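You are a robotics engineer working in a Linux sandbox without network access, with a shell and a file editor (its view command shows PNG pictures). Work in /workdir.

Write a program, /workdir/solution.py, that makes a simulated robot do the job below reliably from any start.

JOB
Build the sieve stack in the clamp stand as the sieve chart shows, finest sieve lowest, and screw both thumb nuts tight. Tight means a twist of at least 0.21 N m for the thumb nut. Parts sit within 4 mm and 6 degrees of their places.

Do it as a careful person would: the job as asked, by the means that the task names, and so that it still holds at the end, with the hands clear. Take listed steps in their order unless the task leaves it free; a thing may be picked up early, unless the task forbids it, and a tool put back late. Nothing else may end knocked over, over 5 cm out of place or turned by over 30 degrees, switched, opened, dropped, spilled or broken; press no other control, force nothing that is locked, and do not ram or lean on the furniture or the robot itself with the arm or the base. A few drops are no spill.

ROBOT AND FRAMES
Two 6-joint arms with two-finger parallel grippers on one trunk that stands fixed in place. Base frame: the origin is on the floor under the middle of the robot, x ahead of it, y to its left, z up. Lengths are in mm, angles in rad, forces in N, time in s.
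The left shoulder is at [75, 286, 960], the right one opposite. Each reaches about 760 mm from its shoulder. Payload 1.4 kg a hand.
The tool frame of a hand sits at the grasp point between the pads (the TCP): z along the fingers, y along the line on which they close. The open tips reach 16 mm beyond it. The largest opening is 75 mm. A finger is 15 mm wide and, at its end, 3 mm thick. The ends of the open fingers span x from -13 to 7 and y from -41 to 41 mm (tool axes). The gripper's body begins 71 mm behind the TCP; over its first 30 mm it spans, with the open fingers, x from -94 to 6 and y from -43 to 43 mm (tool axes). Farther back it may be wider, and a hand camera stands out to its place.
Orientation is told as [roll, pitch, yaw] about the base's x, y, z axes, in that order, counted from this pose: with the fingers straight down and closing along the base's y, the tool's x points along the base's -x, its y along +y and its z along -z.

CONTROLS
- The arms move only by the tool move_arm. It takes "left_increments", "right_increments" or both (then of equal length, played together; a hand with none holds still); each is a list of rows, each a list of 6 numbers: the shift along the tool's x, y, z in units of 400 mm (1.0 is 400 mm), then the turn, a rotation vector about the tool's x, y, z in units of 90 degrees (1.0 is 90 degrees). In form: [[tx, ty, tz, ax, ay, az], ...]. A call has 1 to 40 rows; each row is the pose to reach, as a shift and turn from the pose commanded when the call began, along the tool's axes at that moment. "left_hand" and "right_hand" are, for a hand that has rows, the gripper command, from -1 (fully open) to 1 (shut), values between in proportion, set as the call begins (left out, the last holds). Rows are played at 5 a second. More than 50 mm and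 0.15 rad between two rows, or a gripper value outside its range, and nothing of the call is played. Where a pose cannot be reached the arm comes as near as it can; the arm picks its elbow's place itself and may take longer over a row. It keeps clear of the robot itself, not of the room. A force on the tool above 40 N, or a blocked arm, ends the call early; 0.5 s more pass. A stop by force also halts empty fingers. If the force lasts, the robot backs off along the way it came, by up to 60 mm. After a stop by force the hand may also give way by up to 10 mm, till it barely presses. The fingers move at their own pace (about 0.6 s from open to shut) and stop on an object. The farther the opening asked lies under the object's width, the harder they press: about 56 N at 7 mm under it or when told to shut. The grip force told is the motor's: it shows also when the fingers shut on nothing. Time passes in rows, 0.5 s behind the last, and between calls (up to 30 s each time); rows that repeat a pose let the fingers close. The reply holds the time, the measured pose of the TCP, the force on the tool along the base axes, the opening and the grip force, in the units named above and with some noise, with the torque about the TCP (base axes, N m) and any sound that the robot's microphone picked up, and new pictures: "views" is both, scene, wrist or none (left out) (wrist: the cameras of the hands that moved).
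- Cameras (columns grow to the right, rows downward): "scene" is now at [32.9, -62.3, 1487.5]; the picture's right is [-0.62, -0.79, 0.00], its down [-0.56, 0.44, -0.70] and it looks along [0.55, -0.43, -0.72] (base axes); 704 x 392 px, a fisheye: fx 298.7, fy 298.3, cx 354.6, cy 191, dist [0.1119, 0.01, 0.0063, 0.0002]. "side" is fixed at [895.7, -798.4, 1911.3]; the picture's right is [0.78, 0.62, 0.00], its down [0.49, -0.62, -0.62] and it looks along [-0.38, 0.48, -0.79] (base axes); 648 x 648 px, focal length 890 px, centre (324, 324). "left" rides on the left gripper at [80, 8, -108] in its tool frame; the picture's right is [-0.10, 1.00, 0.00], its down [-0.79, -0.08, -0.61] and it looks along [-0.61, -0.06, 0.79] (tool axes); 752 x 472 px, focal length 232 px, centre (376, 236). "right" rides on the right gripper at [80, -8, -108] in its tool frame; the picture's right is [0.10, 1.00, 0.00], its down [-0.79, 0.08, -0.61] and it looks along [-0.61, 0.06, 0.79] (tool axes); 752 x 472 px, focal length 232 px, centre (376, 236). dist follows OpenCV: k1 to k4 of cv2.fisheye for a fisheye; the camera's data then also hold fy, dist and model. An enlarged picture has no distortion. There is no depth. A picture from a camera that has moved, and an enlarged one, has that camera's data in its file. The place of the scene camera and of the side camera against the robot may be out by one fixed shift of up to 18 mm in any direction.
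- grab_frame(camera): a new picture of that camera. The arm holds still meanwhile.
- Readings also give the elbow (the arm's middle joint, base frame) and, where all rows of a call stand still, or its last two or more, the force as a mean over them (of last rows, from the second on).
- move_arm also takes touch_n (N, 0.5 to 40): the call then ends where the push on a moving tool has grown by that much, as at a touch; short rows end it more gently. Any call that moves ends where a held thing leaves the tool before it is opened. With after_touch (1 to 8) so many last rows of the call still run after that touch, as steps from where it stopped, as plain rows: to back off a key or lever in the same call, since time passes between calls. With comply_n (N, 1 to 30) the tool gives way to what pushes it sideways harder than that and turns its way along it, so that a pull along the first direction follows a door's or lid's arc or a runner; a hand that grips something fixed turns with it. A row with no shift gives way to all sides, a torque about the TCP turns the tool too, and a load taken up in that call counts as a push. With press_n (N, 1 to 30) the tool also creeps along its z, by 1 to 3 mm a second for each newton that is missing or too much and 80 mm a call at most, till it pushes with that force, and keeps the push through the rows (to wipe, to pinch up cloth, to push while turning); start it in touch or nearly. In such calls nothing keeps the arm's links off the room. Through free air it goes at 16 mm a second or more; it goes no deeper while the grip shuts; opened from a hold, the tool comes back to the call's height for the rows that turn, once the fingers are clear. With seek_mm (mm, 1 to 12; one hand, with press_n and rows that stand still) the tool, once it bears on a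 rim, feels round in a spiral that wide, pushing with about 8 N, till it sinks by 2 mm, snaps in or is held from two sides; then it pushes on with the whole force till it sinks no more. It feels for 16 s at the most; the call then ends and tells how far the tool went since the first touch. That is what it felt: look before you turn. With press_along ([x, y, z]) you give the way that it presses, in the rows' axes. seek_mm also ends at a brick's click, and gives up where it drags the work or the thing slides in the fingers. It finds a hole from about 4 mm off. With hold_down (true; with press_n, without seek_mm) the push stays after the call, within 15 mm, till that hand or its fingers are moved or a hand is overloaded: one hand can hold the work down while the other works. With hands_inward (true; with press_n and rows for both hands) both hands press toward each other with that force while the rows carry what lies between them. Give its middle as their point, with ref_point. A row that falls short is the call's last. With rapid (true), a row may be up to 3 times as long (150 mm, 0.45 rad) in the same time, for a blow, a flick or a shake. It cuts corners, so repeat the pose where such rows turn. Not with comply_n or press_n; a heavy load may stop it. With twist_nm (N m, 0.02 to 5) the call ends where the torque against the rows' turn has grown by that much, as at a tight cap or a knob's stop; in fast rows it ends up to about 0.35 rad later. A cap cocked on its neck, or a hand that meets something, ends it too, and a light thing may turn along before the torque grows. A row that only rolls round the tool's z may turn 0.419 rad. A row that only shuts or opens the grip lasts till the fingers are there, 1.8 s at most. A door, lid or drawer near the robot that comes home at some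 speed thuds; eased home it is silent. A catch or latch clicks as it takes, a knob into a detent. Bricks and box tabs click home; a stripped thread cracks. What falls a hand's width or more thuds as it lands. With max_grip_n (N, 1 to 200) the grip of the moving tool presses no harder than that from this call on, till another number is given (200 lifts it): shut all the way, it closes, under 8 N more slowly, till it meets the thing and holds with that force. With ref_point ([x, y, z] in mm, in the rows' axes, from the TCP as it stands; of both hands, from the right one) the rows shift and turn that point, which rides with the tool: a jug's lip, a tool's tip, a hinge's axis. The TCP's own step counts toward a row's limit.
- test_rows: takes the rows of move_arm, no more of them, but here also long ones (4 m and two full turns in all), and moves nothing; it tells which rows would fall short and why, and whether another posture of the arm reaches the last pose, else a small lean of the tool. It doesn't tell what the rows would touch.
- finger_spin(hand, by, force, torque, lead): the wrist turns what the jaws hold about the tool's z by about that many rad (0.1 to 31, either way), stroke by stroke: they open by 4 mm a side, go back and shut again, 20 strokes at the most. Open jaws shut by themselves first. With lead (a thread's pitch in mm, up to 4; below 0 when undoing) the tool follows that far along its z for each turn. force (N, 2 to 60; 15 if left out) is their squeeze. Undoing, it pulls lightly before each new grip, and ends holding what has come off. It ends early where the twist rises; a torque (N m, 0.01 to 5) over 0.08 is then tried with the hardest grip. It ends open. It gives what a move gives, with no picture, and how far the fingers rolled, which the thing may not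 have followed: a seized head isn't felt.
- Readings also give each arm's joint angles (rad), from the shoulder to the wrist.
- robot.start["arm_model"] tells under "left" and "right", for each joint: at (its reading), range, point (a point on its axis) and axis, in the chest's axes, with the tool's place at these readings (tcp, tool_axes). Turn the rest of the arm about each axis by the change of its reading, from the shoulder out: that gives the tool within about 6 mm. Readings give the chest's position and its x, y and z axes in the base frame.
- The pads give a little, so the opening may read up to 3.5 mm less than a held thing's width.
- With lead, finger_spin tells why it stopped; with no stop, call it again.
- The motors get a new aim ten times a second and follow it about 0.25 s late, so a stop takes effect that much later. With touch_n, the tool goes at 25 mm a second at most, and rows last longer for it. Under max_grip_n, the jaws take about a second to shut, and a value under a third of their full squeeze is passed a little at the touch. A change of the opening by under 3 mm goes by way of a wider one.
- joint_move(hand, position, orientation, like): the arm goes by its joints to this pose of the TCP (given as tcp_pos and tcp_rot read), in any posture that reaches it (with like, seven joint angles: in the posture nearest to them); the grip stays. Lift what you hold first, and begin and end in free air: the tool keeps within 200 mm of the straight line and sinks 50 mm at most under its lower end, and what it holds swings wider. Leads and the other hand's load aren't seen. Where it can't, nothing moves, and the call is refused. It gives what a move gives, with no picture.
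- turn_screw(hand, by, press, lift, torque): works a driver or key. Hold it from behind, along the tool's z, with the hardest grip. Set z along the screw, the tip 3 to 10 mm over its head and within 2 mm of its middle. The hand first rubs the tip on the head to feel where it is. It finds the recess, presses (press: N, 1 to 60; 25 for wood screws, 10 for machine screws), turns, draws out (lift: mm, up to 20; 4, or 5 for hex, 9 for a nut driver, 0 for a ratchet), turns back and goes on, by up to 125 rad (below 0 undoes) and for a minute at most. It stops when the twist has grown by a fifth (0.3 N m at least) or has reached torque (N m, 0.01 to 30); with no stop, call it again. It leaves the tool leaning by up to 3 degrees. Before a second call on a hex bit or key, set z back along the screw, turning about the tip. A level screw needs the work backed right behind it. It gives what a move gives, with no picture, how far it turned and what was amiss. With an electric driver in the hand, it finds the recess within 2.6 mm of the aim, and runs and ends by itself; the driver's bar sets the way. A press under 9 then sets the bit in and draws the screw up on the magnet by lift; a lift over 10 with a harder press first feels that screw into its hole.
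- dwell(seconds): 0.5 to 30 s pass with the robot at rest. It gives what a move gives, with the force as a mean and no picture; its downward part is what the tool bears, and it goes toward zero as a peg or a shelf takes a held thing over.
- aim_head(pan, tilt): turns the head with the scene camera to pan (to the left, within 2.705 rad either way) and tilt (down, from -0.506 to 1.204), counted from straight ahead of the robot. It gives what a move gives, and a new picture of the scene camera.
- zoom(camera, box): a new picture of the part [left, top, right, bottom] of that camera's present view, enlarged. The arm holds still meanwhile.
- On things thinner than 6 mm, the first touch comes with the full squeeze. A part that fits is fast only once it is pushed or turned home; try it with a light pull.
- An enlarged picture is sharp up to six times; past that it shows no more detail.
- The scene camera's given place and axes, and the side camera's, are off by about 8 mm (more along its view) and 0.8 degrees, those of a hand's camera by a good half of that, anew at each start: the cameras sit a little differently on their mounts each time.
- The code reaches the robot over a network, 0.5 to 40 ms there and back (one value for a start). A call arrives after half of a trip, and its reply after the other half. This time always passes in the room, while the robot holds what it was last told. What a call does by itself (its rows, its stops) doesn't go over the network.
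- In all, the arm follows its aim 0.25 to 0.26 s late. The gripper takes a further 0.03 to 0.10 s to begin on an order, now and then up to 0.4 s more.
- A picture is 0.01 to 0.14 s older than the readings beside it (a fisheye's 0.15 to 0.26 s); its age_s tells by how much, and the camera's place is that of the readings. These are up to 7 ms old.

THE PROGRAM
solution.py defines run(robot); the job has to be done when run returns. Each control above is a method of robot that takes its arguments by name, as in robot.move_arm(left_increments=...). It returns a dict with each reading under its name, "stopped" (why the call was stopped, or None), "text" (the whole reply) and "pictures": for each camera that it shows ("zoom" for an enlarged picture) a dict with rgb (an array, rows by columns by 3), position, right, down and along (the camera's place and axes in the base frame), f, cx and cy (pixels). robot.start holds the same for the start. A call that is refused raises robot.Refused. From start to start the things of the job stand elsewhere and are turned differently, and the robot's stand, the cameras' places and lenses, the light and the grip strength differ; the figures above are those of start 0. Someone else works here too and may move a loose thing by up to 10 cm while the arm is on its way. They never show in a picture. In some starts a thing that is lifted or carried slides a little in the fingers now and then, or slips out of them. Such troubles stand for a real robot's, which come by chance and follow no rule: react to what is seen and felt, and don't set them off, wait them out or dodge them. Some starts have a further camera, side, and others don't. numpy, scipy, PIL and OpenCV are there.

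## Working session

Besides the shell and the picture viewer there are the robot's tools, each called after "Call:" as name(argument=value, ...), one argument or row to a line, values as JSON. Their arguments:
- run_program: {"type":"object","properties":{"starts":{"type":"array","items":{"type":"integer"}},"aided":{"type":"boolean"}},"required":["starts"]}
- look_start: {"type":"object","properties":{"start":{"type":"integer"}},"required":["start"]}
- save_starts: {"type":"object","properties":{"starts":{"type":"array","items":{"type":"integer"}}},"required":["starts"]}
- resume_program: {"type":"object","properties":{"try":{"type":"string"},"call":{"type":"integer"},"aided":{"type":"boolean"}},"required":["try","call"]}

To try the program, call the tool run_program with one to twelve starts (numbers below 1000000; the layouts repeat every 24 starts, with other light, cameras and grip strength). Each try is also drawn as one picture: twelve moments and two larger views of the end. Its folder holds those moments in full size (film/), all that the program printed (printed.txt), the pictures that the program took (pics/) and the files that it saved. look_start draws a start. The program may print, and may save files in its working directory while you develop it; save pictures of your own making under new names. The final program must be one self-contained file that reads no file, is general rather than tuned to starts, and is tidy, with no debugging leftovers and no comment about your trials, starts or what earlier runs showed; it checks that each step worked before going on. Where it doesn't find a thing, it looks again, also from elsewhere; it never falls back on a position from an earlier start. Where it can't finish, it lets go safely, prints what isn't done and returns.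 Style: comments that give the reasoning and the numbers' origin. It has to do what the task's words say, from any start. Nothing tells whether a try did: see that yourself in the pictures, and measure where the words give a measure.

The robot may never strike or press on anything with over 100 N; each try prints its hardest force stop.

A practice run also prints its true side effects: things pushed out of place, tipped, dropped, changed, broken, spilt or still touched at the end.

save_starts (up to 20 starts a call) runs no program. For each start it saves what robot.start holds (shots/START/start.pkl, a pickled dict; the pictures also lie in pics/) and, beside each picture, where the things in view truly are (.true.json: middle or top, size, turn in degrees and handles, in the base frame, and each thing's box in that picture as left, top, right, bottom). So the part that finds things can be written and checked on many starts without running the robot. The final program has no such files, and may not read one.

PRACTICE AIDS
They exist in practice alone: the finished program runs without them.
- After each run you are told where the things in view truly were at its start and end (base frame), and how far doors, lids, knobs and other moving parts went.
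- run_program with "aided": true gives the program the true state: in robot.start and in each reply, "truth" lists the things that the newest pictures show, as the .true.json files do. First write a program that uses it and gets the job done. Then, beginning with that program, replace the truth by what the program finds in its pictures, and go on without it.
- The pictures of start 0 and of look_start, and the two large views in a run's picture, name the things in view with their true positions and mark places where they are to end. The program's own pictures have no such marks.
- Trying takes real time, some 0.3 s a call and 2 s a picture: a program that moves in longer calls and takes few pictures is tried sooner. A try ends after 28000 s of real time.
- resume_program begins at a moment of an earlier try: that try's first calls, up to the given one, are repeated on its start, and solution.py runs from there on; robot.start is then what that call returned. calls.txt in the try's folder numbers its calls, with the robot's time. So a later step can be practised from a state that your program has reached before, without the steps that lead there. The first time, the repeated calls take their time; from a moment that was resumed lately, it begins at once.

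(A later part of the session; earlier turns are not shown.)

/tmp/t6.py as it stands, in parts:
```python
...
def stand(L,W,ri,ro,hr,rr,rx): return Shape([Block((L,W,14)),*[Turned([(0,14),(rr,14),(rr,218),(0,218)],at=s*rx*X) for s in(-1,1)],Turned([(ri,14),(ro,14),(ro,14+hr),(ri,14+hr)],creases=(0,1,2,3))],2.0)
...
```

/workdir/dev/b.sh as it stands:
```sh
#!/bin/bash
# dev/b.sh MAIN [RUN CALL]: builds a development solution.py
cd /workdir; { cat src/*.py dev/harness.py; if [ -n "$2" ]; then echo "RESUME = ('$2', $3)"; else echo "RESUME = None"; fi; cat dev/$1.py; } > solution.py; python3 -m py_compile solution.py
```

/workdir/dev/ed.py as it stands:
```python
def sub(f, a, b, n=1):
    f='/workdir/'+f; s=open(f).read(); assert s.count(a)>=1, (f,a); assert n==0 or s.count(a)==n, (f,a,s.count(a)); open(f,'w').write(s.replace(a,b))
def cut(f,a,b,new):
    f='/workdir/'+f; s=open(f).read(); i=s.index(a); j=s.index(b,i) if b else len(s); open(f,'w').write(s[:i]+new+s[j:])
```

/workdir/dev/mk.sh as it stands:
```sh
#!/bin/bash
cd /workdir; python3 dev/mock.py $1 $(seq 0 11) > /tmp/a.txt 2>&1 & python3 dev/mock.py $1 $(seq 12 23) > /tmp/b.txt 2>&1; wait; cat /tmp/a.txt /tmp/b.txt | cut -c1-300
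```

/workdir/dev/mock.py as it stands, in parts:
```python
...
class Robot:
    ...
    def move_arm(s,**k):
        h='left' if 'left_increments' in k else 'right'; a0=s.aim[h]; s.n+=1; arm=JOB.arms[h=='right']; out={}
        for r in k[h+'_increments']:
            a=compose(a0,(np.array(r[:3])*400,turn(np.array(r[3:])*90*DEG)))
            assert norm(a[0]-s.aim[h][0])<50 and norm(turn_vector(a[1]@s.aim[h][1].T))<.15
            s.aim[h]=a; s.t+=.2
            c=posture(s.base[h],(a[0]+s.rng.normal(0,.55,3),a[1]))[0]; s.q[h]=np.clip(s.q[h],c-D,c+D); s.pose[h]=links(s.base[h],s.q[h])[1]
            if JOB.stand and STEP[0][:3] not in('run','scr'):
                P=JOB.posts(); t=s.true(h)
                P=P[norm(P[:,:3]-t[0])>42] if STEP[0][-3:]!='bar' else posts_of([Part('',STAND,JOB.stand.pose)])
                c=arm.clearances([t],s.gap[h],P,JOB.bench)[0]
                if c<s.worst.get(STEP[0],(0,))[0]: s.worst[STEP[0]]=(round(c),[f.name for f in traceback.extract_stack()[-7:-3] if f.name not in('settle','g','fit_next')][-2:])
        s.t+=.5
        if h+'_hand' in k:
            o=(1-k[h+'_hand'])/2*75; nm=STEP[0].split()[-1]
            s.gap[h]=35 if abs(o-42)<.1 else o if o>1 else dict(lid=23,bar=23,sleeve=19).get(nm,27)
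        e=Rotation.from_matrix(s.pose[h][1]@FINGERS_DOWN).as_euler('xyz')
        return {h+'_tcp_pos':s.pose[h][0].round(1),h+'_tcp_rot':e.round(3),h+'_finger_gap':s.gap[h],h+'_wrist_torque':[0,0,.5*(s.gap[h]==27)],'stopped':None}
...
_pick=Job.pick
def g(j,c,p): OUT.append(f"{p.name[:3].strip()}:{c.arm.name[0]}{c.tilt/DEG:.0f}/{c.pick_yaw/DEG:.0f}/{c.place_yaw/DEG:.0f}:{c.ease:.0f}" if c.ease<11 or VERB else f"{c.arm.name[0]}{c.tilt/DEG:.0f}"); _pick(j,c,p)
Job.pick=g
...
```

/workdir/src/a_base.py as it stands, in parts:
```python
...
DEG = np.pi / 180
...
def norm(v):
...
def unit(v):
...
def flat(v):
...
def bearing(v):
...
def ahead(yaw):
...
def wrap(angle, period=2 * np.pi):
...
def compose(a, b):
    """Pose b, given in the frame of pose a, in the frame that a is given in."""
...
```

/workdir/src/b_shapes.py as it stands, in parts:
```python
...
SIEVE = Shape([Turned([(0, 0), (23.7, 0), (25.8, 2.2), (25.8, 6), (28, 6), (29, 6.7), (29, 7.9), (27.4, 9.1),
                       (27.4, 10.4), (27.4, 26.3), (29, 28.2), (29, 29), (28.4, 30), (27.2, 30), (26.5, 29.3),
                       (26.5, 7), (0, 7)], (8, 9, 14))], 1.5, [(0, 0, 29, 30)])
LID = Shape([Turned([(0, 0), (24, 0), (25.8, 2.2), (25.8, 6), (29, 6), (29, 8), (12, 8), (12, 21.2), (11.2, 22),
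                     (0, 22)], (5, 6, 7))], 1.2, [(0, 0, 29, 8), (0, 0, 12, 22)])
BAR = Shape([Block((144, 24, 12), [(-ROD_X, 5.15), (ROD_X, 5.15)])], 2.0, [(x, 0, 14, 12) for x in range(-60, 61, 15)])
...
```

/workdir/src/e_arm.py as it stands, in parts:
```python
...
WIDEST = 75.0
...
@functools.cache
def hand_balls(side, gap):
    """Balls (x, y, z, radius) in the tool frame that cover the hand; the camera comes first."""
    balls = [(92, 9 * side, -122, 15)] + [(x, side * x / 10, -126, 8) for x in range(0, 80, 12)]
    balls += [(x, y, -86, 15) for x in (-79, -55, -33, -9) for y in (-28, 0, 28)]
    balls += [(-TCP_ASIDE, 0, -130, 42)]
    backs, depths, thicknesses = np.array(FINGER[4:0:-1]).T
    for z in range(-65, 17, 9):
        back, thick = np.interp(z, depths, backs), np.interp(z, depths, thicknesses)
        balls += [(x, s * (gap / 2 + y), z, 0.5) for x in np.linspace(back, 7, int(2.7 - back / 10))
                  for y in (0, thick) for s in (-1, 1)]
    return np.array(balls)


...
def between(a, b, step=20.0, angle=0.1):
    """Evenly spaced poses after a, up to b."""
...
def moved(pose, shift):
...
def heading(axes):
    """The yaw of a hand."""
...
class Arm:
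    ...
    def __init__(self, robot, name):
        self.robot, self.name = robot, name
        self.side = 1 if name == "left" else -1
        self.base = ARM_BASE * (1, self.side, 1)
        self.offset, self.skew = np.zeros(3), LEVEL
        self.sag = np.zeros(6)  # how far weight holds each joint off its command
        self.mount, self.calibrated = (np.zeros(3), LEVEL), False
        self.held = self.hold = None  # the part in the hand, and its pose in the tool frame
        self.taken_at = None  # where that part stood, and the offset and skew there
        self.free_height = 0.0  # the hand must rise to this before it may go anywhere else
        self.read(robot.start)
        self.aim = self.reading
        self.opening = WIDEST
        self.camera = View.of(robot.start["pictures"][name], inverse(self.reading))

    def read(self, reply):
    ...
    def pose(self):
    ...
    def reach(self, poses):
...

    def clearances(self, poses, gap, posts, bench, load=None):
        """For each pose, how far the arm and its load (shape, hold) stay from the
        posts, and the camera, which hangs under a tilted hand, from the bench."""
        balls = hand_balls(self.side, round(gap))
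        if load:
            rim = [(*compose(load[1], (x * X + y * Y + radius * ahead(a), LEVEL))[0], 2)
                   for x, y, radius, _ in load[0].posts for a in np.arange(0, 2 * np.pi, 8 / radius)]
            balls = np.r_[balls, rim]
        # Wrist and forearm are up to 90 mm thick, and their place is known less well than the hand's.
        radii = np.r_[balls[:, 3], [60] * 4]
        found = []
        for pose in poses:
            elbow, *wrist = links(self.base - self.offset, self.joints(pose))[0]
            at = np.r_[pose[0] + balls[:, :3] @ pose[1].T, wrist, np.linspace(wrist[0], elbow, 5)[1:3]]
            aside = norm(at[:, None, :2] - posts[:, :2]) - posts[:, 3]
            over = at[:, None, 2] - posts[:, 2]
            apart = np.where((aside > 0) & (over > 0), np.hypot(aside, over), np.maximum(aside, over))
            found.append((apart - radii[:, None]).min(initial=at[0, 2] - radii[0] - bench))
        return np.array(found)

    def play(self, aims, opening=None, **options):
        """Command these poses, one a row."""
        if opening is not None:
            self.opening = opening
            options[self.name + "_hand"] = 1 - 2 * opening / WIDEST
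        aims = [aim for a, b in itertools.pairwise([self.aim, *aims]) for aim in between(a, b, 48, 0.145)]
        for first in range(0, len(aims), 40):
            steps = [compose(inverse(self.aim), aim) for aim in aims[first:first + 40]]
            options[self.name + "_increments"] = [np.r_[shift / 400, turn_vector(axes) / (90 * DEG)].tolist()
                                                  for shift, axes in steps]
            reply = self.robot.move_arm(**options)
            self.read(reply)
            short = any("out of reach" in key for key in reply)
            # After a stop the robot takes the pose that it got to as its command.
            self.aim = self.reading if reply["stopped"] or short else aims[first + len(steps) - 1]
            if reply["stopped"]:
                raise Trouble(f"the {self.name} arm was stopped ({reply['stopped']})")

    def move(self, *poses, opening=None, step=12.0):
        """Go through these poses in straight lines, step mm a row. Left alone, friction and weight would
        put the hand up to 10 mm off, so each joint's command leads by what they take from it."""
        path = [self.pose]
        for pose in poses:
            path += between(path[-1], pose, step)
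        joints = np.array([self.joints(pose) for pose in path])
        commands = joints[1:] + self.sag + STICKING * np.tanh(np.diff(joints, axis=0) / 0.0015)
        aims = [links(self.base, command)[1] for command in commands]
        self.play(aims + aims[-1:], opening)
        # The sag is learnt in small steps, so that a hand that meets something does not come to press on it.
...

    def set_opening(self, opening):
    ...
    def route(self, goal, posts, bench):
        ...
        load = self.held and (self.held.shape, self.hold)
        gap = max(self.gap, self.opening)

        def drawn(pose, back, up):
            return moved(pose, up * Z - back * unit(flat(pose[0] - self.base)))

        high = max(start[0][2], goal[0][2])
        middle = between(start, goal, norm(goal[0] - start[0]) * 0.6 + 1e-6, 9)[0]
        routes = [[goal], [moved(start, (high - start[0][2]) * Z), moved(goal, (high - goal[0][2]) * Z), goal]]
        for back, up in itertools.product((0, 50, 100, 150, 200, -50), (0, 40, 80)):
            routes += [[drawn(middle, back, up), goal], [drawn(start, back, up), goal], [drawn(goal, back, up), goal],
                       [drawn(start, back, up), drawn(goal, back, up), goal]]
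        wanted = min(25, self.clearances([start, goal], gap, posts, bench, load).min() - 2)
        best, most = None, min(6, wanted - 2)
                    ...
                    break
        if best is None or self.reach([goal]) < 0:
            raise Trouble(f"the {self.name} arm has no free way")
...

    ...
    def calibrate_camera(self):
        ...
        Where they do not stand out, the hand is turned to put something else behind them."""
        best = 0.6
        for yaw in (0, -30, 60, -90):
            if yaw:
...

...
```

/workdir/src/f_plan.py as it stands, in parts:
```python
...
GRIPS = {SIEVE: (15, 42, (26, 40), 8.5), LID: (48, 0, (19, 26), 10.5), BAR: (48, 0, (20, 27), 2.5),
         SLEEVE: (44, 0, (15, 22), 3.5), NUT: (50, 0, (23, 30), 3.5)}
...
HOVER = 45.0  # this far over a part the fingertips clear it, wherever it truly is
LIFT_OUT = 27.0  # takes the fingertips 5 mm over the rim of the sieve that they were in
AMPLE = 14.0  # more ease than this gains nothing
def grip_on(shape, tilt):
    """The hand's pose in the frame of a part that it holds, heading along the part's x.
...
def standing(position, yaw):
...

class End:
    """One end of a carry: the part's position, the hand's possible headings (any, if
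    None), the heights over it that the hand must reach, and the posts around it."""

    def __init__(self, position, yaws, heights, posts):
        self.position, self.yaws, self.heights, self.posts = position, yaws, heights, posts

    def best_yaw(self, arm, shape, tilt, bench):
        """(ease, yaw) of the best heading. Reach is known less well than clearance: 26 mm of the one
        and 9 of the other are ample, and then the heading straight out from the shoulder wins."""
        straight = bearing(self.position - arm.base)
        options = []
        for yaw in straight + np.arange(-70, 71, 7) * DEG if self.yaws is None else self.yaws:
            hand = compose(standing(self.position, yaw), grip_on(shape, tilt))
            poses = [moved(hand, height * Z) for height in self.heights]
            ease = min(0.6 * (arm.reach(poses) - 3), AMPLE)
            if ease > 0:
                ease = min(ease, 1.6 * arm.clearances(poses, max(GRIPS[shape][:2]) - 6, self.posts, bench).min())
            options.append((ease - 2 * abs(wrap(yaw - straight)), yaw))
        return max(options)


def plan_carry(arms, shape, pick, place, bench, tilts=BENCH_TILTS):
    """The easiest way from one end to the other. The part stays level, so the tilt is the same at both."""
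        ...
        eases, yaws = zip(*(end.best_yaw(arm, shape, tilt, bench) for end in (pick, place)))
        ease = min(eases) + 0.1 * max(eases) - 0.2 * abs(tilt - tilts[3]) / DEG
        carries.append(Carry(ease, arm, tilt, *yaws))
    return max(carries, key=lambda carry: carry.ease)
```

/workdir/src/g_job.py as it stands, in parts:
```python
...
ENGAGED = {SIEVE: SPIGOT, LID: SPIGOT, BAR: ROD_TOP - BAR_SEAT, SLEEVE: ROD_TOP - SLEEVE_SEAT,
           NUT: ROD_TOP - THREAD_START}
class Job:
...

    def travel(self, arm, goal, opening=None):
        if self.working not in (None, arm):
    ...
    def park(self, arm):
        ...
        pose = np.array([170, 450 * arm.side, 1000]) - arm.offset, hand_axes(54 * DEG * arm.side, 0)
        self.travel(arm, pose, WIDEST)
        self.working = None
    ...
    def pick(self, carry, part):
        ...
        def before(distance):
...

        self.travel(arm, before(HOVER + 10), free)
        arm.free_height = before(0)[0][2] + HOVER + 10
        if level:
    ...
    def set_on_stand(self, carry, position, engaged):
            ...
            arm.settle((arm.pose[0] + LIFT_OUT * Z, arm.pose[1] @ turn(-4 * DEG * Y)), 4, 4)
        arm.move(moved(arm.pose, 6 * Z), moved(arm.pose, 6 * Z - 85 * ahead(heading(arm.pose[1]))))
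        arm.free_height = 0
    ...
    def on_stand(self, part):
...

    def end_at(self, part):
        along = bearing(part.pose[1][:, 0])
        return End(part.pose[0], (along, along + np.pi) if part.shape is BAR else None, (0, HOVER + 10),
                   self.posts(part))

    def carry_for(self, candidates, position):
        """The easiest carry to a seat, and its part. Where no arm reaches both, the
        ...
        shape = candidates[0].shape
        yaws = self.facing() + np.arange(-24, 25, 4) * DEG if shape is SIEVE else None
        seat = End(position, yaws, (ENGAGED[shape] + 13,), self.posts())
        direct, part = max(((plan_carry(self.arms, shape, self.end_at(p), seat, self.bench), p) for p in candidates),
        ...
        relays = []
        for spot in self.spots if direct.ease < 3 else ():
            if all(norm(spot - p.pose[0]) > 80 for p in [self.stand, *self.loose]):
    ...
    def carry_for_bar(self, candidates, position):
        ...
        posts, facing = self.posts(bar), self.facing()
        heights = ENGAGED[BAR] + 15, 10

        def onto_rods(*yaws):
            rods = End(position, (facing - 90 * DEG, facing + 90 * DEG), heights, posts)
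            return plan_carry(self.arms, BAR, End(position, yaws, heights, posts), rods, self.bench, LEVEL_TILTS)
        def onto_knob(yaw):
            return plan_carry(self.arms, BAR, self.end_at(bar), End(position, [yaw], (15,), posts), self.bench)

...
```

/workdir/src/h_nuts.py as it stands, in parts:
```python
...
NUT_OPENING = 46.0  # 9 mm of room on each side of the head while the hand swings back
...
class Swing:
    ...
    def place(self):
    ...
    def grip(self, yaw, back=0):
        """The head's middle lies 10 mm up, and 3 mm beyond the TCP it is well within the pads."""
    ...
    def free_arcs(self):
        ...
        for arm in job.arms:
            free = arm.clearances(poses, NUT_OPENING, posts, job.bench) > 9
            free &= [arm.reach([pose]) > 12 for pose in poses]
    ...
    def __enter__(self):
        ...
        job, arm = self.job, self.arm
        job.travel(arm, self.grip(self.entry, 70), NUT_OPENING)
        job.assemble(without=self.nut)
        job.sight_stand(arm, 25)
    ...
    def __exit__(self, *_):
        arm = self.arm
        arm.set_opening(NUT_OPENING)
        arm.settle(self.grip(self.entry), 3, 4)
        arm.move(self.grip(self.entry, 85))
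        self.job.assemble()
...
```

```bash
cd /workdir && python3 - <<'EOF'
exec(open('dev/ed.py').read())
f='src/e_arm.py'
sub(f,'''        # Wrist and forearm are up to 90 mm thick, and their place is known less well than the hand's.
        radii = np.r_[balls[:, 3], [60] * 4]''','''        radii = np.r_[balls[:, 3], [52] * 4]  # wrist and forearm are up to 90 mm thick''')
cut(f,'''        def drawn(pose, back, up)''','''        wanted = min(25''','''        high = max(start[0][2], goal[0][2])
        middle = between(start, goal, norm(goal[0] - start[0]) * 0.6 + 1e-6, 9)[0]
        routes = [[goal], [moved(start, (high - start[0][2]) * Z), moved(goal, (high - goal[0][2]) * Z), goal]]
        for back, up, home in itertools.product((0, 50, 100, 150, 200, -50), (0, 40, 80), (self.base, -1e4 * X)):
            a, b, c = (moved(pose, up * Z + back * unit(flat(home - pose[0]))) for pose in (start, middle, goal))
            routes += [[b, goal], [a, goal], [c, goal], [a, c, goal]]
''')
f='src/f_plan.py'
cut(f,'    def best_yaw','def plan_carry','''    def best_yaw(self, arm, shape, tilt, bench):
        """(ease, yaw) of the best heading. 23 mm of reach are ample, as are 9 mm from a part and 28 from
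        the rods, where a touch tips the stand. Then the heading straight out from the shoulder wins."""
        straight, gap = bearing(self.position - arm.base), max(GRIPS[shape][:2]) - 6
        options = []
        for yaw in straight + np.arange(-70, 71, 7) * DEG if self.yaws is None else self.yaws:
            hand = compose(standing(self.position, yaw), grip_on(shape, tilt))
            poses = [moved(hand, height * Z) for height in self.heights]
            ease = min(0.7 * (arm.reach(poses) - 3), AMPLE)
            for weight, posts in ((1.6, self.posts), (0.5, self.posts[self.posts[:, 3] < 5])) if ease > 0 else ():
                ease = min(ease, weight * arm.clearances(poses, gap, posts, bench if weight > 1 else 0).min())
            options.append((ease - 2 * abs(wrap(yaw - straight)), yaw))
        return max(options)


''')
sub('src/g_job.py','(0, HOVER + 10)','PICK_HEIGHTS',2)
sub(f,'LIFT_OUT = ','PICK_HEIGHTS = 0, 28, HOVER + 10\nLIFT_OUT = ')
sub('src/g_job.py','direct.ease < 3','direct.ease < 5')
sub('dev/mock.py','c.ease<11','c.ease<8')
EOF
dev/mk.sh 0
```

```text
0 [ 565. -140.] pan:r38/31/4:6 0.1:r38/39/4:6 0.2:r38/-10/4:6 0.5:r38/41/4:6 1 m:r38/27/4:6 2 m:r38/1/4:7 r38 r38 r40 bar:l80/-10/-90:7 r38 r42 r38 r42 r~127 r~102 r~127 | 503 calls 30s {}
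1 [515. -90.] pan:r38/40/4:6 0.1:r38/48/4:6 0.2:r38/-18/4:6 0.5:r38/48/4:6 1 m:r38/41/4:6 2 m:r38/-4/4:6 r38 r38 r38 bar:l78/0/-90:8 r38 r40 r38 r40 r~132 l~117 r~132 | 502 calls 34s {}
2 [565. -90.] pan:l38/-25/-12:5 0.1:r38/37/4:6 0.2:r38/-10/4:6 l38 0.5:r38/37/4:6 1 m:r38/29/4:6 2 m:r38/2/4:7 r38 r40 r42 bar:l78/0/-90:8 r40 r48 r40 r48 r~127 l~107 r~127 | 532 calls 39s {}
3 [465.  60.] pan:l38/-17/-4:5 0.1:l38/-19/-4:5 0.2:r38/13/4:5 0.5:l38/-6/-4:5 1 m:l38/-36/-4:5 2 m:l38/-1/-4:6 l38 l42 l38 bar:r78/0/90:8 l38 l38 r38 l38 r~122 l~127 r~122 | 498 calls 34s {}
4 [515.  10.] pan:l38/-76/-4:5 0.1:l38/-25/-4:5 0.2:r38/10/4:5 0.5:l38/-8/-4:5 1 m:l38/-37/-4:5 2 m:r38/92/4:6 l38 r42 l42 bar:r78/0/90:8 r38 l38 r38 r50 r~127 l~127 r~127 | 495 calls 32s {}
5 [465.  10.] pan:l38/-22/-4:5 0.1:r38/59/4:5 0.2:r38/5/4:5 0.5:l38/-12/-4:5 1 m:r38/50/4:5 2 m:r38/21/4:6 r38 r36 l38 bar:l78/0/-90:8 r38 l38 r38 l38 r~127 l~127 r~127 | 499 calls 34s {}
6 [565. -90.] pan:r40/27/0:4 0.1:r38/42/4:6 0.2:r38/-7/4:6 l38 0.5:r38/42/4:6 1 m:r38/33/4:6 2 m:r38/81/4:6 r38 r38 r40 bar:l78/0/-90:8 r38 r46 r38 r46 r~122 l~102 r~127 | 535 calls 39s {}
7 [565.  60.] pan:l38/-5/-4:5 0.1:l38/-17/-4:6 0.2:r42/8/12:4 0.5:l38/-1/-4:6 1 m:l46/-40/0:4 2 m:r52/2/4:5 l38 l38 l40 bar:l78/0/-90:7 
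   fit the bar: the left arm falls short.[('fit_next', 336), ('set_on_stand', 307)] | 293 calls 47s {}
8 [515. -90.] pan:l38/-30/-4:5 0.1:r38/47/4:6 0.2:r38/-13/4:6 0.5:r38/35/4:5 1 m:r38/37/4:6 2 m:r38/80/4:6 r38 r38 r38 bar:l78/0/-90:8 r38 r38 r38 r38 r~127 l~117 r~132 | 492 calls 34s {}
9 [565. -90.] pan:r38/-2/4:5 0.1:r38/46/4:6 0.2:r38/-12/4:6 l38 0.5:r38/46/4:6 1 m:r38/38/4:6 2 m:r44/66/0:6 r38 r38 r38 bar:l78/0/-90:8 r38 r42 r38 r44 r~127 l~102 r~127 | 541 calls 39s {'pan': (-4, ['pick', 'travel'])}
10 [565.  10.] pan:l38/-18/-4:5 0.1:l38/-21/-4:5 0.2:r38/2/4:5 0.5:l38/-10/-4:5 1 m:l38/-35/-4:5 2 m:r44/18/0:6 l44 l46 l50 bar:r78/0/90:8 r44 r38 l44 r44 l44 r~117 l~117 r~117 | 546 calls 46s {}
11 [515. -40.] pan:r38/44/4:5 0.1:r38/52/4:5 0.2:r38/-1/4:5 0.5:l38/-13/-4:5 1 m:r38/39/4:5 2 m:r38/16/4:6 l42 r38 r38 bar:l78/0/-90:8 r38 r44 r38 r44 r~127 l~122 r~127 | 504 calls 32s {}
12 [615.  10.] pan:l40/-1/-4:5 0.1:l40/-20/-8:5 0.2:r44/10/16:3 0.5:l44/-6/-4:4 1 m:l46/-29/-8:4 2 m:r52/10/12:4 4 m:l52/-9/-8:7 lid:l52/-50/-13:8 bar:l52/-58/-20:6 bar:r84/-20/90:6 sle:r52/26/32:4 sle:l52/-18/-22:7 nut:r52/8/32:4 r38 nut:l52/-20/-22:7 r~102 l~102 r~102 | 532 calls 106s {}
13 [465. -90.] pan:r38/0/4:5 0.1:r38/42/4:6 0.2:r38/-6/4:6 0.5:r38/43/4:6 1 m:r38/39/4:6 2 m:r38/-14/4:6 r38 r36 r38 bar:l78/0/-90:8 r38 r38 r38 r38 r~127 l~112 r~127 | 492 calls 37s {}
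14 [ 515. -140.] pan:r38/3/4:6 0.1:r38/39/4:6 0.2:r38/-23/4:6 0.5:r38/37/4:6 1 m:r38/31/4:6 2 m:r38/2/4:7 r38 r36 r38 bar:l78/0/-90:8 r38 r38 r38 r38 r~127 l~112 r~127 | 485 calls 33s {}
15 [565.  10.] pan:l38/2/-4:5 0.1:l38/-25/-4:5 0.2:r38/9/4:5 0.5:l38/-9/-4:5 1 m:l38/-35/-4:5 2 m:r46/54/0:6 l40 r50 l46 bar:r78/0/90:7 r46 l42 r46 r38 l42 r~112 l~122 r~112 | 555 calls 51s {}
16 [515. -90.] pan:r38/17/4:5 0.1:r38/46/4:6 0.2:r38/-5/4:6 0.5:r42/44/4:4 1 m:r38/39/4:6 2 m:r38/11/4:6 r38 r36 r38 bar:l78/0/-90:8 r38 r38 r38 r38 r~132 l~117 r~132 | 501 calls 36s {}
17 [565.  10.] pan:l38/-15/-4:5 0.1:l38/-22/-4:5 0.2:r38/12/4:5 0.5:l38/-6/-4:5 1 m:l38/-37/-4:5 2 m:l44/-46/0:6 l44 l48 r48 bar:r78/10/90:7 r42 r52 r42 nut:r52/-1/43:8 r~117 l~117 r~117 | 548 calls 32s {}
18 [565. -90.] pan:r38/27/4:5 0.1:r38/42/4:6 0.2:r38/-4/4:6 0.5:l44/-20/-8:3 1 m:r38/31/4:6 2 m:r38/6/4:7 r38 r40 r42 bar:l80/0/-90:7 r42 r50 r42 r50 r~122 l~107 r~122 | 499 calls 33s {}
19 [ 515. -140.] pan:r38/-3/4:6 0.1:r38/39/4:6 0.2:r38/-6/4:6 0.5:r38/42/4:6 1 m:r38/34/4:6 2 m:r38/-9/4:7 r38 r38 r38 bar:l78/0/-90:8 r38 r38 r38 r38 r~127 r~112 r~127 | 492 calls 33s {}
20 [515. -40.] pan:l38/-21/-4:5 0.1:r38/47/4:5 0.2:r38/8/4:5 0.5:l38/-10/-4:5 1 m:r38/45/4:5 2 m:r38/-4/4:6 r38 r38 r40 bar:l78/0/-90:8 r38 l42 r38 r46 r~127 l~122 r~132 | 504 calls 33s {}
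21 [515. -90.] pan:l38/-25/-4:5 0.1:r38/46/4:6 0.2:r38/-11/4:6 0.5:r38/61/4:5 1 m:r38/36/4:6 2 m:r38/-14/4:6 r38 r36 r38 bar:l78/0/-90:8 r38 r42 r38 r42 r~132 l~112 r~132 | 501 calls 39s {}
22 [ 565. -140.] pan:r38/34/4:6 0.1:r38/36/4:6 0.2:r38/-26/4:6 0.5:r38/32/4:5 1 m:r38/20/4:6 2 m:r38/-0/4:7 r38 r38 r36 bar:l78/0/-90:8 r38 r42 r38 r42 r~127 r~112 r~132 | 493 calls 30s {}
23 [515.  10.] pan:l38/-18/-4:5 0.1:l38/-23/-4:5 0.2:r38/-3/4:5 0.5:l38/-5/-4:5 1 m:l38/-34/-4:5 2 m:r38/70/4:6 l38 r40 l38 bar:r78/0/90:8 r38 l38 r38 r48 r~122 l~132 r~127 | 500 calls 32s {}
```

```bash
cd /workdir && python3 - <<'EOF'
exec(open('dev/ed.py').read())
f='src/f_plan.py'
cut(f,'class End:','def plan_carry','''class End:
    """One end of a carry: the part's position, the hand's possible headings (any, if None),
    the stations (back, up) about it that the hand must reach, and the posts around it."""

    def __init__(self, position, yaws, stations, posts):
        self.position, self.yaws, self.stations, self.posts = position, yaws, stations, posts

    def best_yaw(self, arm, shape, tilt, bench):
        """(ease, yaw) of the best heading. 23 mm of reach and 9 mm of clearance
        are ample, and then the heading straight out from the shoulder wins."""
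        straight = bearing(self.position - arm.base)
        options = []
        for yaw in straight + np.arange(-70, 71, 7) * DEG if self.yaws is None else self.yaws:
            hand = compose(standing(self.position, yaw), grip_on(shape, tilt))
            poses = [moved(hand, up * Z - back * ahead(yaw)) for back, up in self.stations]
            ease = min(0.7 * (arm.reach(poses) - 3), AMPLE)
            if ease > 0:
                ease = min(ease, 1.6 * arm.clearances(poses, max(GRIPS[shape][:2]) - 6, self.posts, bench).min())
            options.append((ease - 2 * abs(wrap(yaw - straight)), yaw))
        return max(options)


''')
sub(f,'''        ease = min(eases) + 0.1 * max(eases) - 0.2 * abs(tilt - tilts[3]) / DEG
''','''        # Between equals, a moderate tilt and the nearer arm are preferred.
        ease = (min(eases) + 0.1 * max(eases) - 0.2 * abs(tilt - tilts[3]) / DEG
                + 0.005 * arm.side * (pick.position - place.position)[1])
''')
sub(f,'PICK_HEIGHTS = 0, 28, HOVER + 10\n','')
f='src/g_job.py'
cut(f,'    def end_at(self','    def carry_for(self','''    def end_at(self, part, position=None):
        """Where a part is taken, or another position for it. The hand's camera
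        is not on the rods there, so they are given 8 mm more room."""
        along, posts = bearing(part.pose[1][:, 0]), self.posts(part)
        if not self.on_stand(part):
            posts[posts[:, 3] < 5, 3] += 8
        return End(part.pose[0] if position is None else position,
                   (along, along + np.pi) if part.shape is BAR else None, ((0, 0), (0, 28), (0, HOVER + 10)), posts)

''')
sub(f,'(ENGAGED[shape] + 13,)','[(back, ENGAGED[shape] + 13) for back in (0, RETREAT)]')
sub(f,'End(spot, None, PICK_HEIGHTS, self.posts(part))','self.end_at(part, spot)')
sub(f,'        heights = ENGAGED[BAR] + 15, 10\n','        stations = (0, ENGAGED[BAR] + 15), (0, 10), (RETREAT, 10)\n')
sub(f,', heights, posts)',', stations, posts)',2)
sub(f,'[yaw], (15,), posts','[yaw], stations[1:], posts')
sub(f,'6 * Z - 85 * ahead','6 * Z - RETREAT * ahead')
sub('src/f_plan.py','LIFT_OUT = ','RETREAT = 80.0  # this far back the fingertips are clear of the stand and the bar\nLIFT_OUT = ')
EOF
dev/mk.sh 0
```

```text
0 [ 565. -140.] r38 r38 r38 r38 r38 r38 r38 r38 r40 l82 r38 r44 r38 r44 r~127 r~102 r~127 | 486 calls 27s {}
1 [515. -90.] l38 l38 r38 l40 r38 r38 l44 r38 l46 l78 r38 r42 r38 r40 r~132 l~117 r~132 | 509 calls 29s {}
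2 [565. -90.] l44 r38 r38 l48 r38 r38 r38 r38 r40 l80 r40 l50 r40 r48 r~127 l~107 r~127 | 508 calls 27s {}
3 [465.  60.] l38 l38 r38 l38 l38 r38 l38 r38 r40 r78 l38 l40 r38 l38 r~122 l~127 r~122 | 502 calls 30s {'lid': (-3, ['attempt', 'set_on_stand'])}
4 [515.  10.] l38 l38 r38 l38 l38 r38 l38 r38 r38 r74 r40 r50 r40 l38 r~127 l~127 r~127 | 502 calls 27s {'pan': (-1, ['pick', 'travel']), '2 mm sieve': (-3, ['pick', 'travel'])}
5 [465.  10.] l38 l38 r38 l38 l38 r38 l38 r38 l38 l76 r38 l38 r38 r42 r~127 l~127 r~127 | 493 calls 29s {}
6 [565. -90.] l46 r38 r38 l52 r38 r38 r38 r38 r38 l78 r40 r46 r40 r48 r~122 l~102 r~127 | 528 calls 28s {}
7 [565.  60.] l38 l38 r46 l38 r50 r50 l38 l38 l44 r82 l48 sle:l52/-50/-20:7 l48 l38 r~107 l~122 r~107 | 495 calls 27s {}
8 [515. -90.] l38 l38 r38 l42 r38 r38 l46 r38 r38 l78 r38 r40 r38 r40 r~127 l~117 r~132 | 513 calls 30s {}
9 [565. -90.] l48 r38 r38 l52 r38 r38 r38 r38 r38 l80 r38 r44 r38 r44 r~127 l~102 r~127 | 498 calls 25s {}
10 [565.  10.] l38 l38 r38 l38 l38 r42 l42 r44 l42 l76 r46 l44 r46 l44 r~117 l~117 r~117 | 513 calls 28s {}
11 [515. -40.] l38 l38 r38 l38 l38 r38 l40 r38 r38 l78 r38 l42 r38 r44 r~127 l~122 r~127 | 519 calls 29s {}
12 [615.  10.] l44 l44 r52 l48 l48 r52 l52 l52 bar:l52/-58/-20:6 bar:r84/-20/90:7 sle:r52/26/32:5 sle:l52/-18/-22:7 nut:r52/-1/32:5 r38 nut:l52/-20/-22:7 r~102 l~102 r~102 | 529 calls 49s {}
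13 [465. -90.] l38 l38 r38 l38 r38 r38 l40 r38 r38 l78 r38 r38 r38 r38 r~127 l~112 r~127 | 498 calls 29s {}
14 [ 515. -140.] r38 r38 r38 r38 r38 r38 r38 r38 r38 l78 r38 r38 r38 r38 r~127 l~112 r~127 | 492 calls 29s {}
15 [565.  10.] l38 l38 r38 l38 l38 r44 l40 r46 r46 bar:r80/30/90:8 r48 l44 r48 l48 r~112 l~122 r~112 | 491 calls 24s {'sleeve': (-6, ['pick', 'travel'])}
16 [515. -90.] l38 l42 r38 l46 r38 r38 r38 r38 r38 l78 r38 r38 r38 r38 r~132 l~117 r~132 | 496 calls 27s {}
17 [565.  10.] l38 l38 r38 l38 l38 r42 l42 r42 r42 r76 r44 l46 r44 r52 r~117 l~117 r~117 | 497 calls 24s {}
18 [565. -90.] r40 r38 r38 l48 r38 r38 r38 r40 r48 l82 r42 r50 r42 r50 r~122 l~107 r~122 | 495 calls 28s {'pan': (-3, ['pick', 'travel'])}
19 [ 515. -140.] r38 r38 r38 r38 r38 r38 r38 r38 r38 l78 r38 r38 r38 r38 r~127 r~112 r~127 | 487 calls 29s {}
20 [515. -40.] l38 l38 r38 l38 l38 r38 l40 r38 r38 l78 r38 l42 r38 r48 r~127 l~122 r~132 | 498 calls 29s {}
21 [515. -90.] l38 l42 r38 l44 r38 r38 l48 r38 r38 l78 r38 r42 r38 r42 r~132 l~112 r~132 | 504 calls 28s {}
22 [ 565. -140.] r38 r38 r38 r40 r38 r38 r38 r38 r36 l80 r38 r44 r38 r44 r~127 r~112 r~132 | 483 calls 27s {}
23 [515.  10.] l38 l38 r38 l38 l38 r38 l38 r38 l38 l76 l44 l38 r38 r48 r~122 l~132 r~127 | 495 calls 31s {}
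```

```bash
cd /workdir && python3 - <<'EOF'
exec(open('dev/ed.py').read())
f='src/e_arm.py'
sub(f,'def hand_balls(side, gap):\n    """Balls (x, y, z, radius) in the tool frame that cover the hand; the camera comes first."""','def hand_balls(side, gaps):\n    """Balls (x, y, z, radius) in the tool frame that cover the hand at these openings; the camera comes first."""')
sub(f,'for y in (0, thick) for s in (-1, 1)]','for y in (0, thick) for s in (-1, 1) for gap in gaps]')
sub(f,'def clearances(self, poses, gap, posts','def clearances(self, poses, gaps, posts')
sub(f,'hand_balls(self.side, round(gap))','hand_balls(self.side, gaps)')
sub(f,'        gap = max(self.gap, self.opening)\n','        gaps = (round(self.gap),) if load else (10, WIDEST)  # empty fingers move on the way\n')
sub(f,', gap, posts, bench, load)',', gaps, posts, bench, load)',2)
sub(f,'        self.opening = WIDEST\n','')
sub(f,'            self.opening = opening\n','')
sub('src/f_plan.py','max(GRIPS[shape][:2]) - 6, self.posts','(max(GRIPS[shape][:2]) - 6,), self.posts')
sub('src/h_nuts.py','clearances(poses, NUT_OPENING,','clearances(poses, (NUT_OPENING,),')
EOF
python3 dev/mock.py 0 3 4 & python3 dev/mock.py 0 15 18; wait
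```

```text
Traceback (most recent call last):
  File "/workdir/dev/mock.py", line 69, in <module>
    if not attempt(JOB,what,step): break
           ~~~~~~~^^^^^^^^^^^^^^^
  File "/workdir/src/i_run.py", line 27, in attempt
    step()
    ~~~~^^
  File "/workdir/src/g_job.py", line 101, in survey
    self.meet_stand(arm)
    ~~~~~~~~~~~~~~~^^^^^
  File "/workdir/src/g_job.py", line 117, in meet_stand
    self.travel(arm, (self.stand.pose[0] - 150 * ahead(facing) + 150 * Z, hand_axes(facing, 50 * DEG)))
    ~~~~~~~~~~~^^^^^^^^^^^^^^^^^^^^^^^^^^^^^^^^^^^^^^^^^^^^^^^^^^^^^^^^^^^^^^^^^^^^^^^^^^^^^^^^^^^^^^^^
  File "/workdir/src/g_job.py", line 45, in travel
    arm.move(*arm.route(goal, self.posts(), self.bench or 0), opening=opening, step=25)
    ~~~~~~~~^^^^^^^^^^^^^^^^^^^^^^^^^^^^^^^^^^^^^^^^^^^^^^^^^^^^^^^^^^^^^^^^^^^^^^^^^^^
  File "/workdir/src/e_arm.py", line 171, in move
    self.play(aims + aims[-1:], opening)
    ~~~~~~~~~^^^^^^^^^^^^^^^^^^^^^^^^^^^
  File "/workdir/src/e_arm.py", line 154, in play
    reply = self.robot.move_arm(**options)
  File "/workdir/dev/mock.py", line 25, in move_arm
    c=arm.clearances([t],s.gap[h],P,JOB.bench)[0]
      ~~~~~~~~~~~~~~^^^^^^^^^^^^^^^^^^^^^^^^^^
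  File "/workdir/src/e_arm.py", line 129, in clearances
    balls = hand_balls(self.side, gaps)
  File "/workdir/src/e_arm.py", line 63, in hand_balls
    for y in (0, thick) for s in (-1, 1) for gap in gaps]
                                                    ^^^^
TypeError: 'float' object is not iterable
Traceback (most recent call last):
  File "/workdir/dev/mock.py", line 69, in <module>
    if not attempt(JOB,what,step): break
           ~~~~~~~^^^^^^^^^^^^^^^
  File "/workdir/src/i_run.py", line 27, in attempt
    step()
    ~~~~^^
  File "/workdir/src/g_job.py", line 101, in survey
    self.meet_stand(arm)
    ~~~~~~~~~~~~~~~^^^^^
  File "/workdir/src/g_job.py", line 117, in meet_stand
    self.travel(arm, (self.stand.pose[0] - 150 * ahead(facing) + 150 * Z, hand_axes(facing, 50 * DEG)))
    ~~~~~~~~~~~^^^^^^^^^^^^^^^^^^^^^^^^^^^^^^^^^^^^^^^^^^^^^^^^^^^^^^^^^^^^^^^^^^^^^^^^^^^^^^^^^^^^^^^^
  File "/workdir/src/g_job.py", line 45, in travel
    arm.move(*arm.route(goal, self.posts(), self.bench or 0), opening=opening, step=25)
    ~~~~~~~~^^^^^^^^^^^^^^^^^^^^^^^^^^^^^^^^^^^^^^^^^^^^^^^^^^^^^^^^^^^^^^^^^^^^^^^^^^^
  File "/workdir/src/e_arm.py", line 171, in move
    self.play(aims + aims[-1:], opening)
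    ~~~~~~~~~^^^^^^^^^^^^^^^^^^^^^^^^^^^
  File "/workdir/src/e_arm.py", line 154, in play
    reply = self.robot.move_arm(**options)
  File "/workdir/dev/mock.py", line 25, in move_arm
    c=arm.clearances([t],s.gap[h],P,JOB.bench)[0]
      ~~~~~~~~~~~~~~^^^^^^^^^^^^^^^^^^^^^^^^^^
  File "/workdir/src/e_arm.py", line 129, in clearances
    balls = hand_balls(self.side, gaps)
  File "/workdir/src/e_arm.py", line 63, in hand_balls
    for y in (0, thick) for s in (-1, 1) for gap in gaps]
                                                    ^^^^
TypeError: 'float' object is not iterable
```

```bash
cd /workdir && python3 - <<'EOF'
exec(open('dev/ed.py').read())
sub('dev/mock.py','[t],s.gap[h],P','[t],(round(s.gap[h]),),P')
f='src/e_arm.py'
cut(f,'        wanted = min(25','        if best is None','''        # 25 mm of room are wanted, less only near an end that has less itself.
        at_ends = self.clearances([start, goal], gaps, posts, bench, load)
        best, most = None, -np.inf
        for route in routes:
            poses = [p for a, b in itertools.pairwise([start, *route]) for p in between(a, b, 15)]
            if self.reach(poses) > min(3, self.reach([start, goal]) - 1):
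                room = self.clearances(poses, gaps, posts, bench, load)
                distances = norm(np.array([[position - start[0], position - goal[0]] for position, _ in poses]))
                spare = (room - (at_ends - 3 + 0.15 * distances).min(1, initial=25)).min()
                if spare > most and room.min() > min(6, at_ends.min() - 4):
                    best, most = route, spare
                if most > 0:
                    break
''')
EOF
python3 dev/mock.py 0 3 4 2>&1 | tail -4 & python3 dev/mock.py 0 15 18 2>&1 | tail -4; wait
```

```text
15 [565.  10.] l38 l38 r38 l38 l38 r44 l40 r46 r46 bar:r80/30/90:8 r48 l44 r48 l48 r~112 l~122 r~112 | 514 calls 29s {'sleeve': (-7, ['pick', 'travel'])}
18 [565. -90.] r40 r38 r38 l48 r38 r38 r38 r40 r48 l82 r42 r50 r42 r50 r~122 l~107 r~122 | 495 calls 35s {'pan': (-2, ['pick', 'travel'])}
3 [465.  60.] l38 l38 r38 l38 l38 r38 l38 r38 r40 r78 l38 l40 r38 l38 r~122 l~127 r~122 | 500 calls 35s {'lid': (-3, ['attempt', 'set_on_stand'])}
4 [515.  10.] l38 l38 r38 l38 l38 r38 l38 r38 r38 r74 r40 r50 r40 l38 r~127 l~127 r~127 | 489 calls 32s {'pan': (-1, ['pick', 'travel']), '2 mm sieve': (-3, ['pick', 'travel'])}
```

```bash
cd /workdir && python3 - <<'EOF'
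exec(open('dev/ed.py').read())
sub('dev/mock.py',"=(round(c),[f.name","=(round(c),(t[0]-JOB.stand.pose[0]).round(),(arm.offset-s.err[h][0]).round(),[f.name")
EOF
V=1 python3 dev/mock.py 0 3 4 2>&1 | tail -4 & V=1 python3 dev/mock.py 0 15 18 2>&1 | tail -4; wait
```

```text
15 [565.  10.] pan:l38/-19/-8:15 0.1:l38/-25/-8:15 0.2:r38/9/12:16 0.5:l38/-9/-8:16 1 m:l38/-35/-8:15 2 m:r44/19/16:14 4 m:l40/-13/-24:16 lid:r46/-6/31:15 bar:r46/85/30:12 bar:r80/30/90:8 sle:r48/9/26:14 sle:l44/-43/-26:13 nut:r48/-7/26:15 nut:l48/-48/-26:12 r~112 l~122 r~112 | 514 calls 30s {'sleeve': (-7, array([ -55., -105.,   76.]), array([0., 0., 0.]), ['pick', 'travel'])}
18 [565. -90.] pan:r40/34/8:14 0.1:r38/42/8:14 0.2:r38/-4/8:16 0.5:l48/-20/-8:13 1 m:r38/31/8:15 2 m:r38/6/12:16 4 m:r38/50/20:14 lid:r40/-19/22:17 bar:r48/356/-20:13 bar:l82/-20/-90:12 sle:r42/-8/16:16 sle:r50/8/27:13 nut:r42/-9/16:16 nut:r50/37/27:13 r~122 l~107 r~122 | 495 calls 35s {'pan': (-2, array([ -5., 134.,  76.]), array([ 0., -0.,  0.]), ['pick', 'travel'])}
3 [465.  60.] pan:l38/-17/-8:15 0.1:l38/-19/-8:15 0.2:r38/13/8:16 0.5:l38/-6/-8:16 1 m:l38/-36/-8:15 2 m:r38/25/12:15 4 m:l38/-5/-24:16 lid:r38/4/46:17 bar:r40/93/30:14 bar:r78/30/90:14 sle:l38/-44/-37:15 sle:l40/-40/-26:15 nut:r38/0/33:17 nut:l38/-58/-26:14 r~122 l~127 r~122 | 500 calls 36s {'lid': (-3, array([-17., -18., 216.]), array([-0., -0., -0.]), ['attempt', 'set_on_stand'])}
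4 [515.  10.] pan:l38/-13/-8:15 0.1:l38/-25/-8:15 0.2:r38/10/8:16 0.5:l38/-8/-8:16 1 m:l38/-37/-8:15 2 m:r38/8/12:15 4 m:l38/-9/-24:16 lid:r38/-2/27:17 bar:r38/88/30:14 bar:r74/30/90:13 sle:r40/15/29:16 sle:r50/18/39:14 nut:r40/-6/29:17 nut:l38/-47/-27:15 r~127 l~127 r~127 | 489 calls 32s {'pan': (-1, array([ -7., 128.,  80.]), array([-0.,  0.,  0.]), ['pick', 'travel']), '2 mm sieve': (-3, array([   0., -124.,   80.]), array([-0.,  0.,  0.]), ['pick', 'travel'])}
```

```bash
cd /workdir && python3 - <<'EOF'
exec(open('dev/ed.py').read())
f='src/e_arm.py'
sub(f,'def hand_balls(side, gaps):\n    """Balls (x, y, z, radius) in the tool frame that cover the hand at these openings; the camera comes first."""','def hand_balls(side, gap):\n    """Balls (x, y, z, radius) in the tool frame that cover the hand; the camera comes first."""')
sub(f,' for gap in gaps]',']')
sub(f,'def clearances(self, poses, gaps, posts','def clearances(self, poses, gap, posts')
sub(f,'hand_balls(self.side, gaps)','hand_balls(self.side, round(gap))')
sub(f,'        gaps = (round(self.gap),) if load else (10, WIDEST)  # empty fingers move on the way\n','')
sub(f,', gaps, posts, bench, load)',', self.gap, posts, bench, load)',2)
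sub(f,'def move(self, *poses, opening=None, step','def move(self, *poses, step')
sub(f,'self.play(aims + aims[-1:], opening)','self.play(aims + aims[-1:])')
sub(f,'        best = 0.6\n','        self.set_opening(WIDEST)\n        best = 0.6\n')
sub('src/f_plan.py','(max(GRIPS[shape][:2]) - 6,), self.posts','max(GRIPS[shape][:2]) - 6, self.posts')
sub('src/h_nuts.py','clearances(poses, (NUT_OPENING,),','clearances(poses, NUT_OPENING,')
sub('src/h_nuts.py','        job.travel(arm, self.grip(self.entry, 70), NUT_OPENING)\n','        arm.set_opening(NUT_OPENING)\n        job.travel(arm, self.grip(self.entry, 70))\n')
sub('dev/mock.py','(round(s.gap[h]),)','s.gap[h]')
f='src/g_job.py'
sub(f,'def travel(self, arm, goal, opening=None)','def travel(self, arm, goal)')
sub(f,' opening=opening, step=25',' step=25')
sub(f,'self.travel(arm, pose, WIDEST)','self.travel(arm, pose)')
sub(f,'        self.travel(arm, before(HOVER + 10), free)\n','        arm.set_opening(free)\n        self.travel(arm, before(HOVER + 10))\n')
sub(f,'if shape is SIEVE else None','if shape in (SIEVE, LID) else None')
sub('dev/m0.py',"    steps = ","    for a in job.arms: a.sag = getattr(a, 'sag', np.zeros(6))\n    steps = ")
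EOF
dev/mk.sh 1 | grep -v '{}$' ; grep -c calls /tmp/a.txt /tmp/b.txt; grep -h '^  ' /tmp/a.txt /tmp/b.txt
```

```text
17 [565.  10.] l38 l38 r38 l38 l40 r44 l42 r46 r46 l76 r46 l46 r46 r50 l46 r~112 l~117 r~117 | 565 calls 42s {'nut': (-10, array([-110.,  220.,   -4.]), array([ 0., -0.,  0.]), ['set_down', 'lower'])}
/tmp/a.txt:12
/tmp/b.txt:12
```

```bash
cd /workdir && dev/b.sh m0
```

```text
(no output)
```

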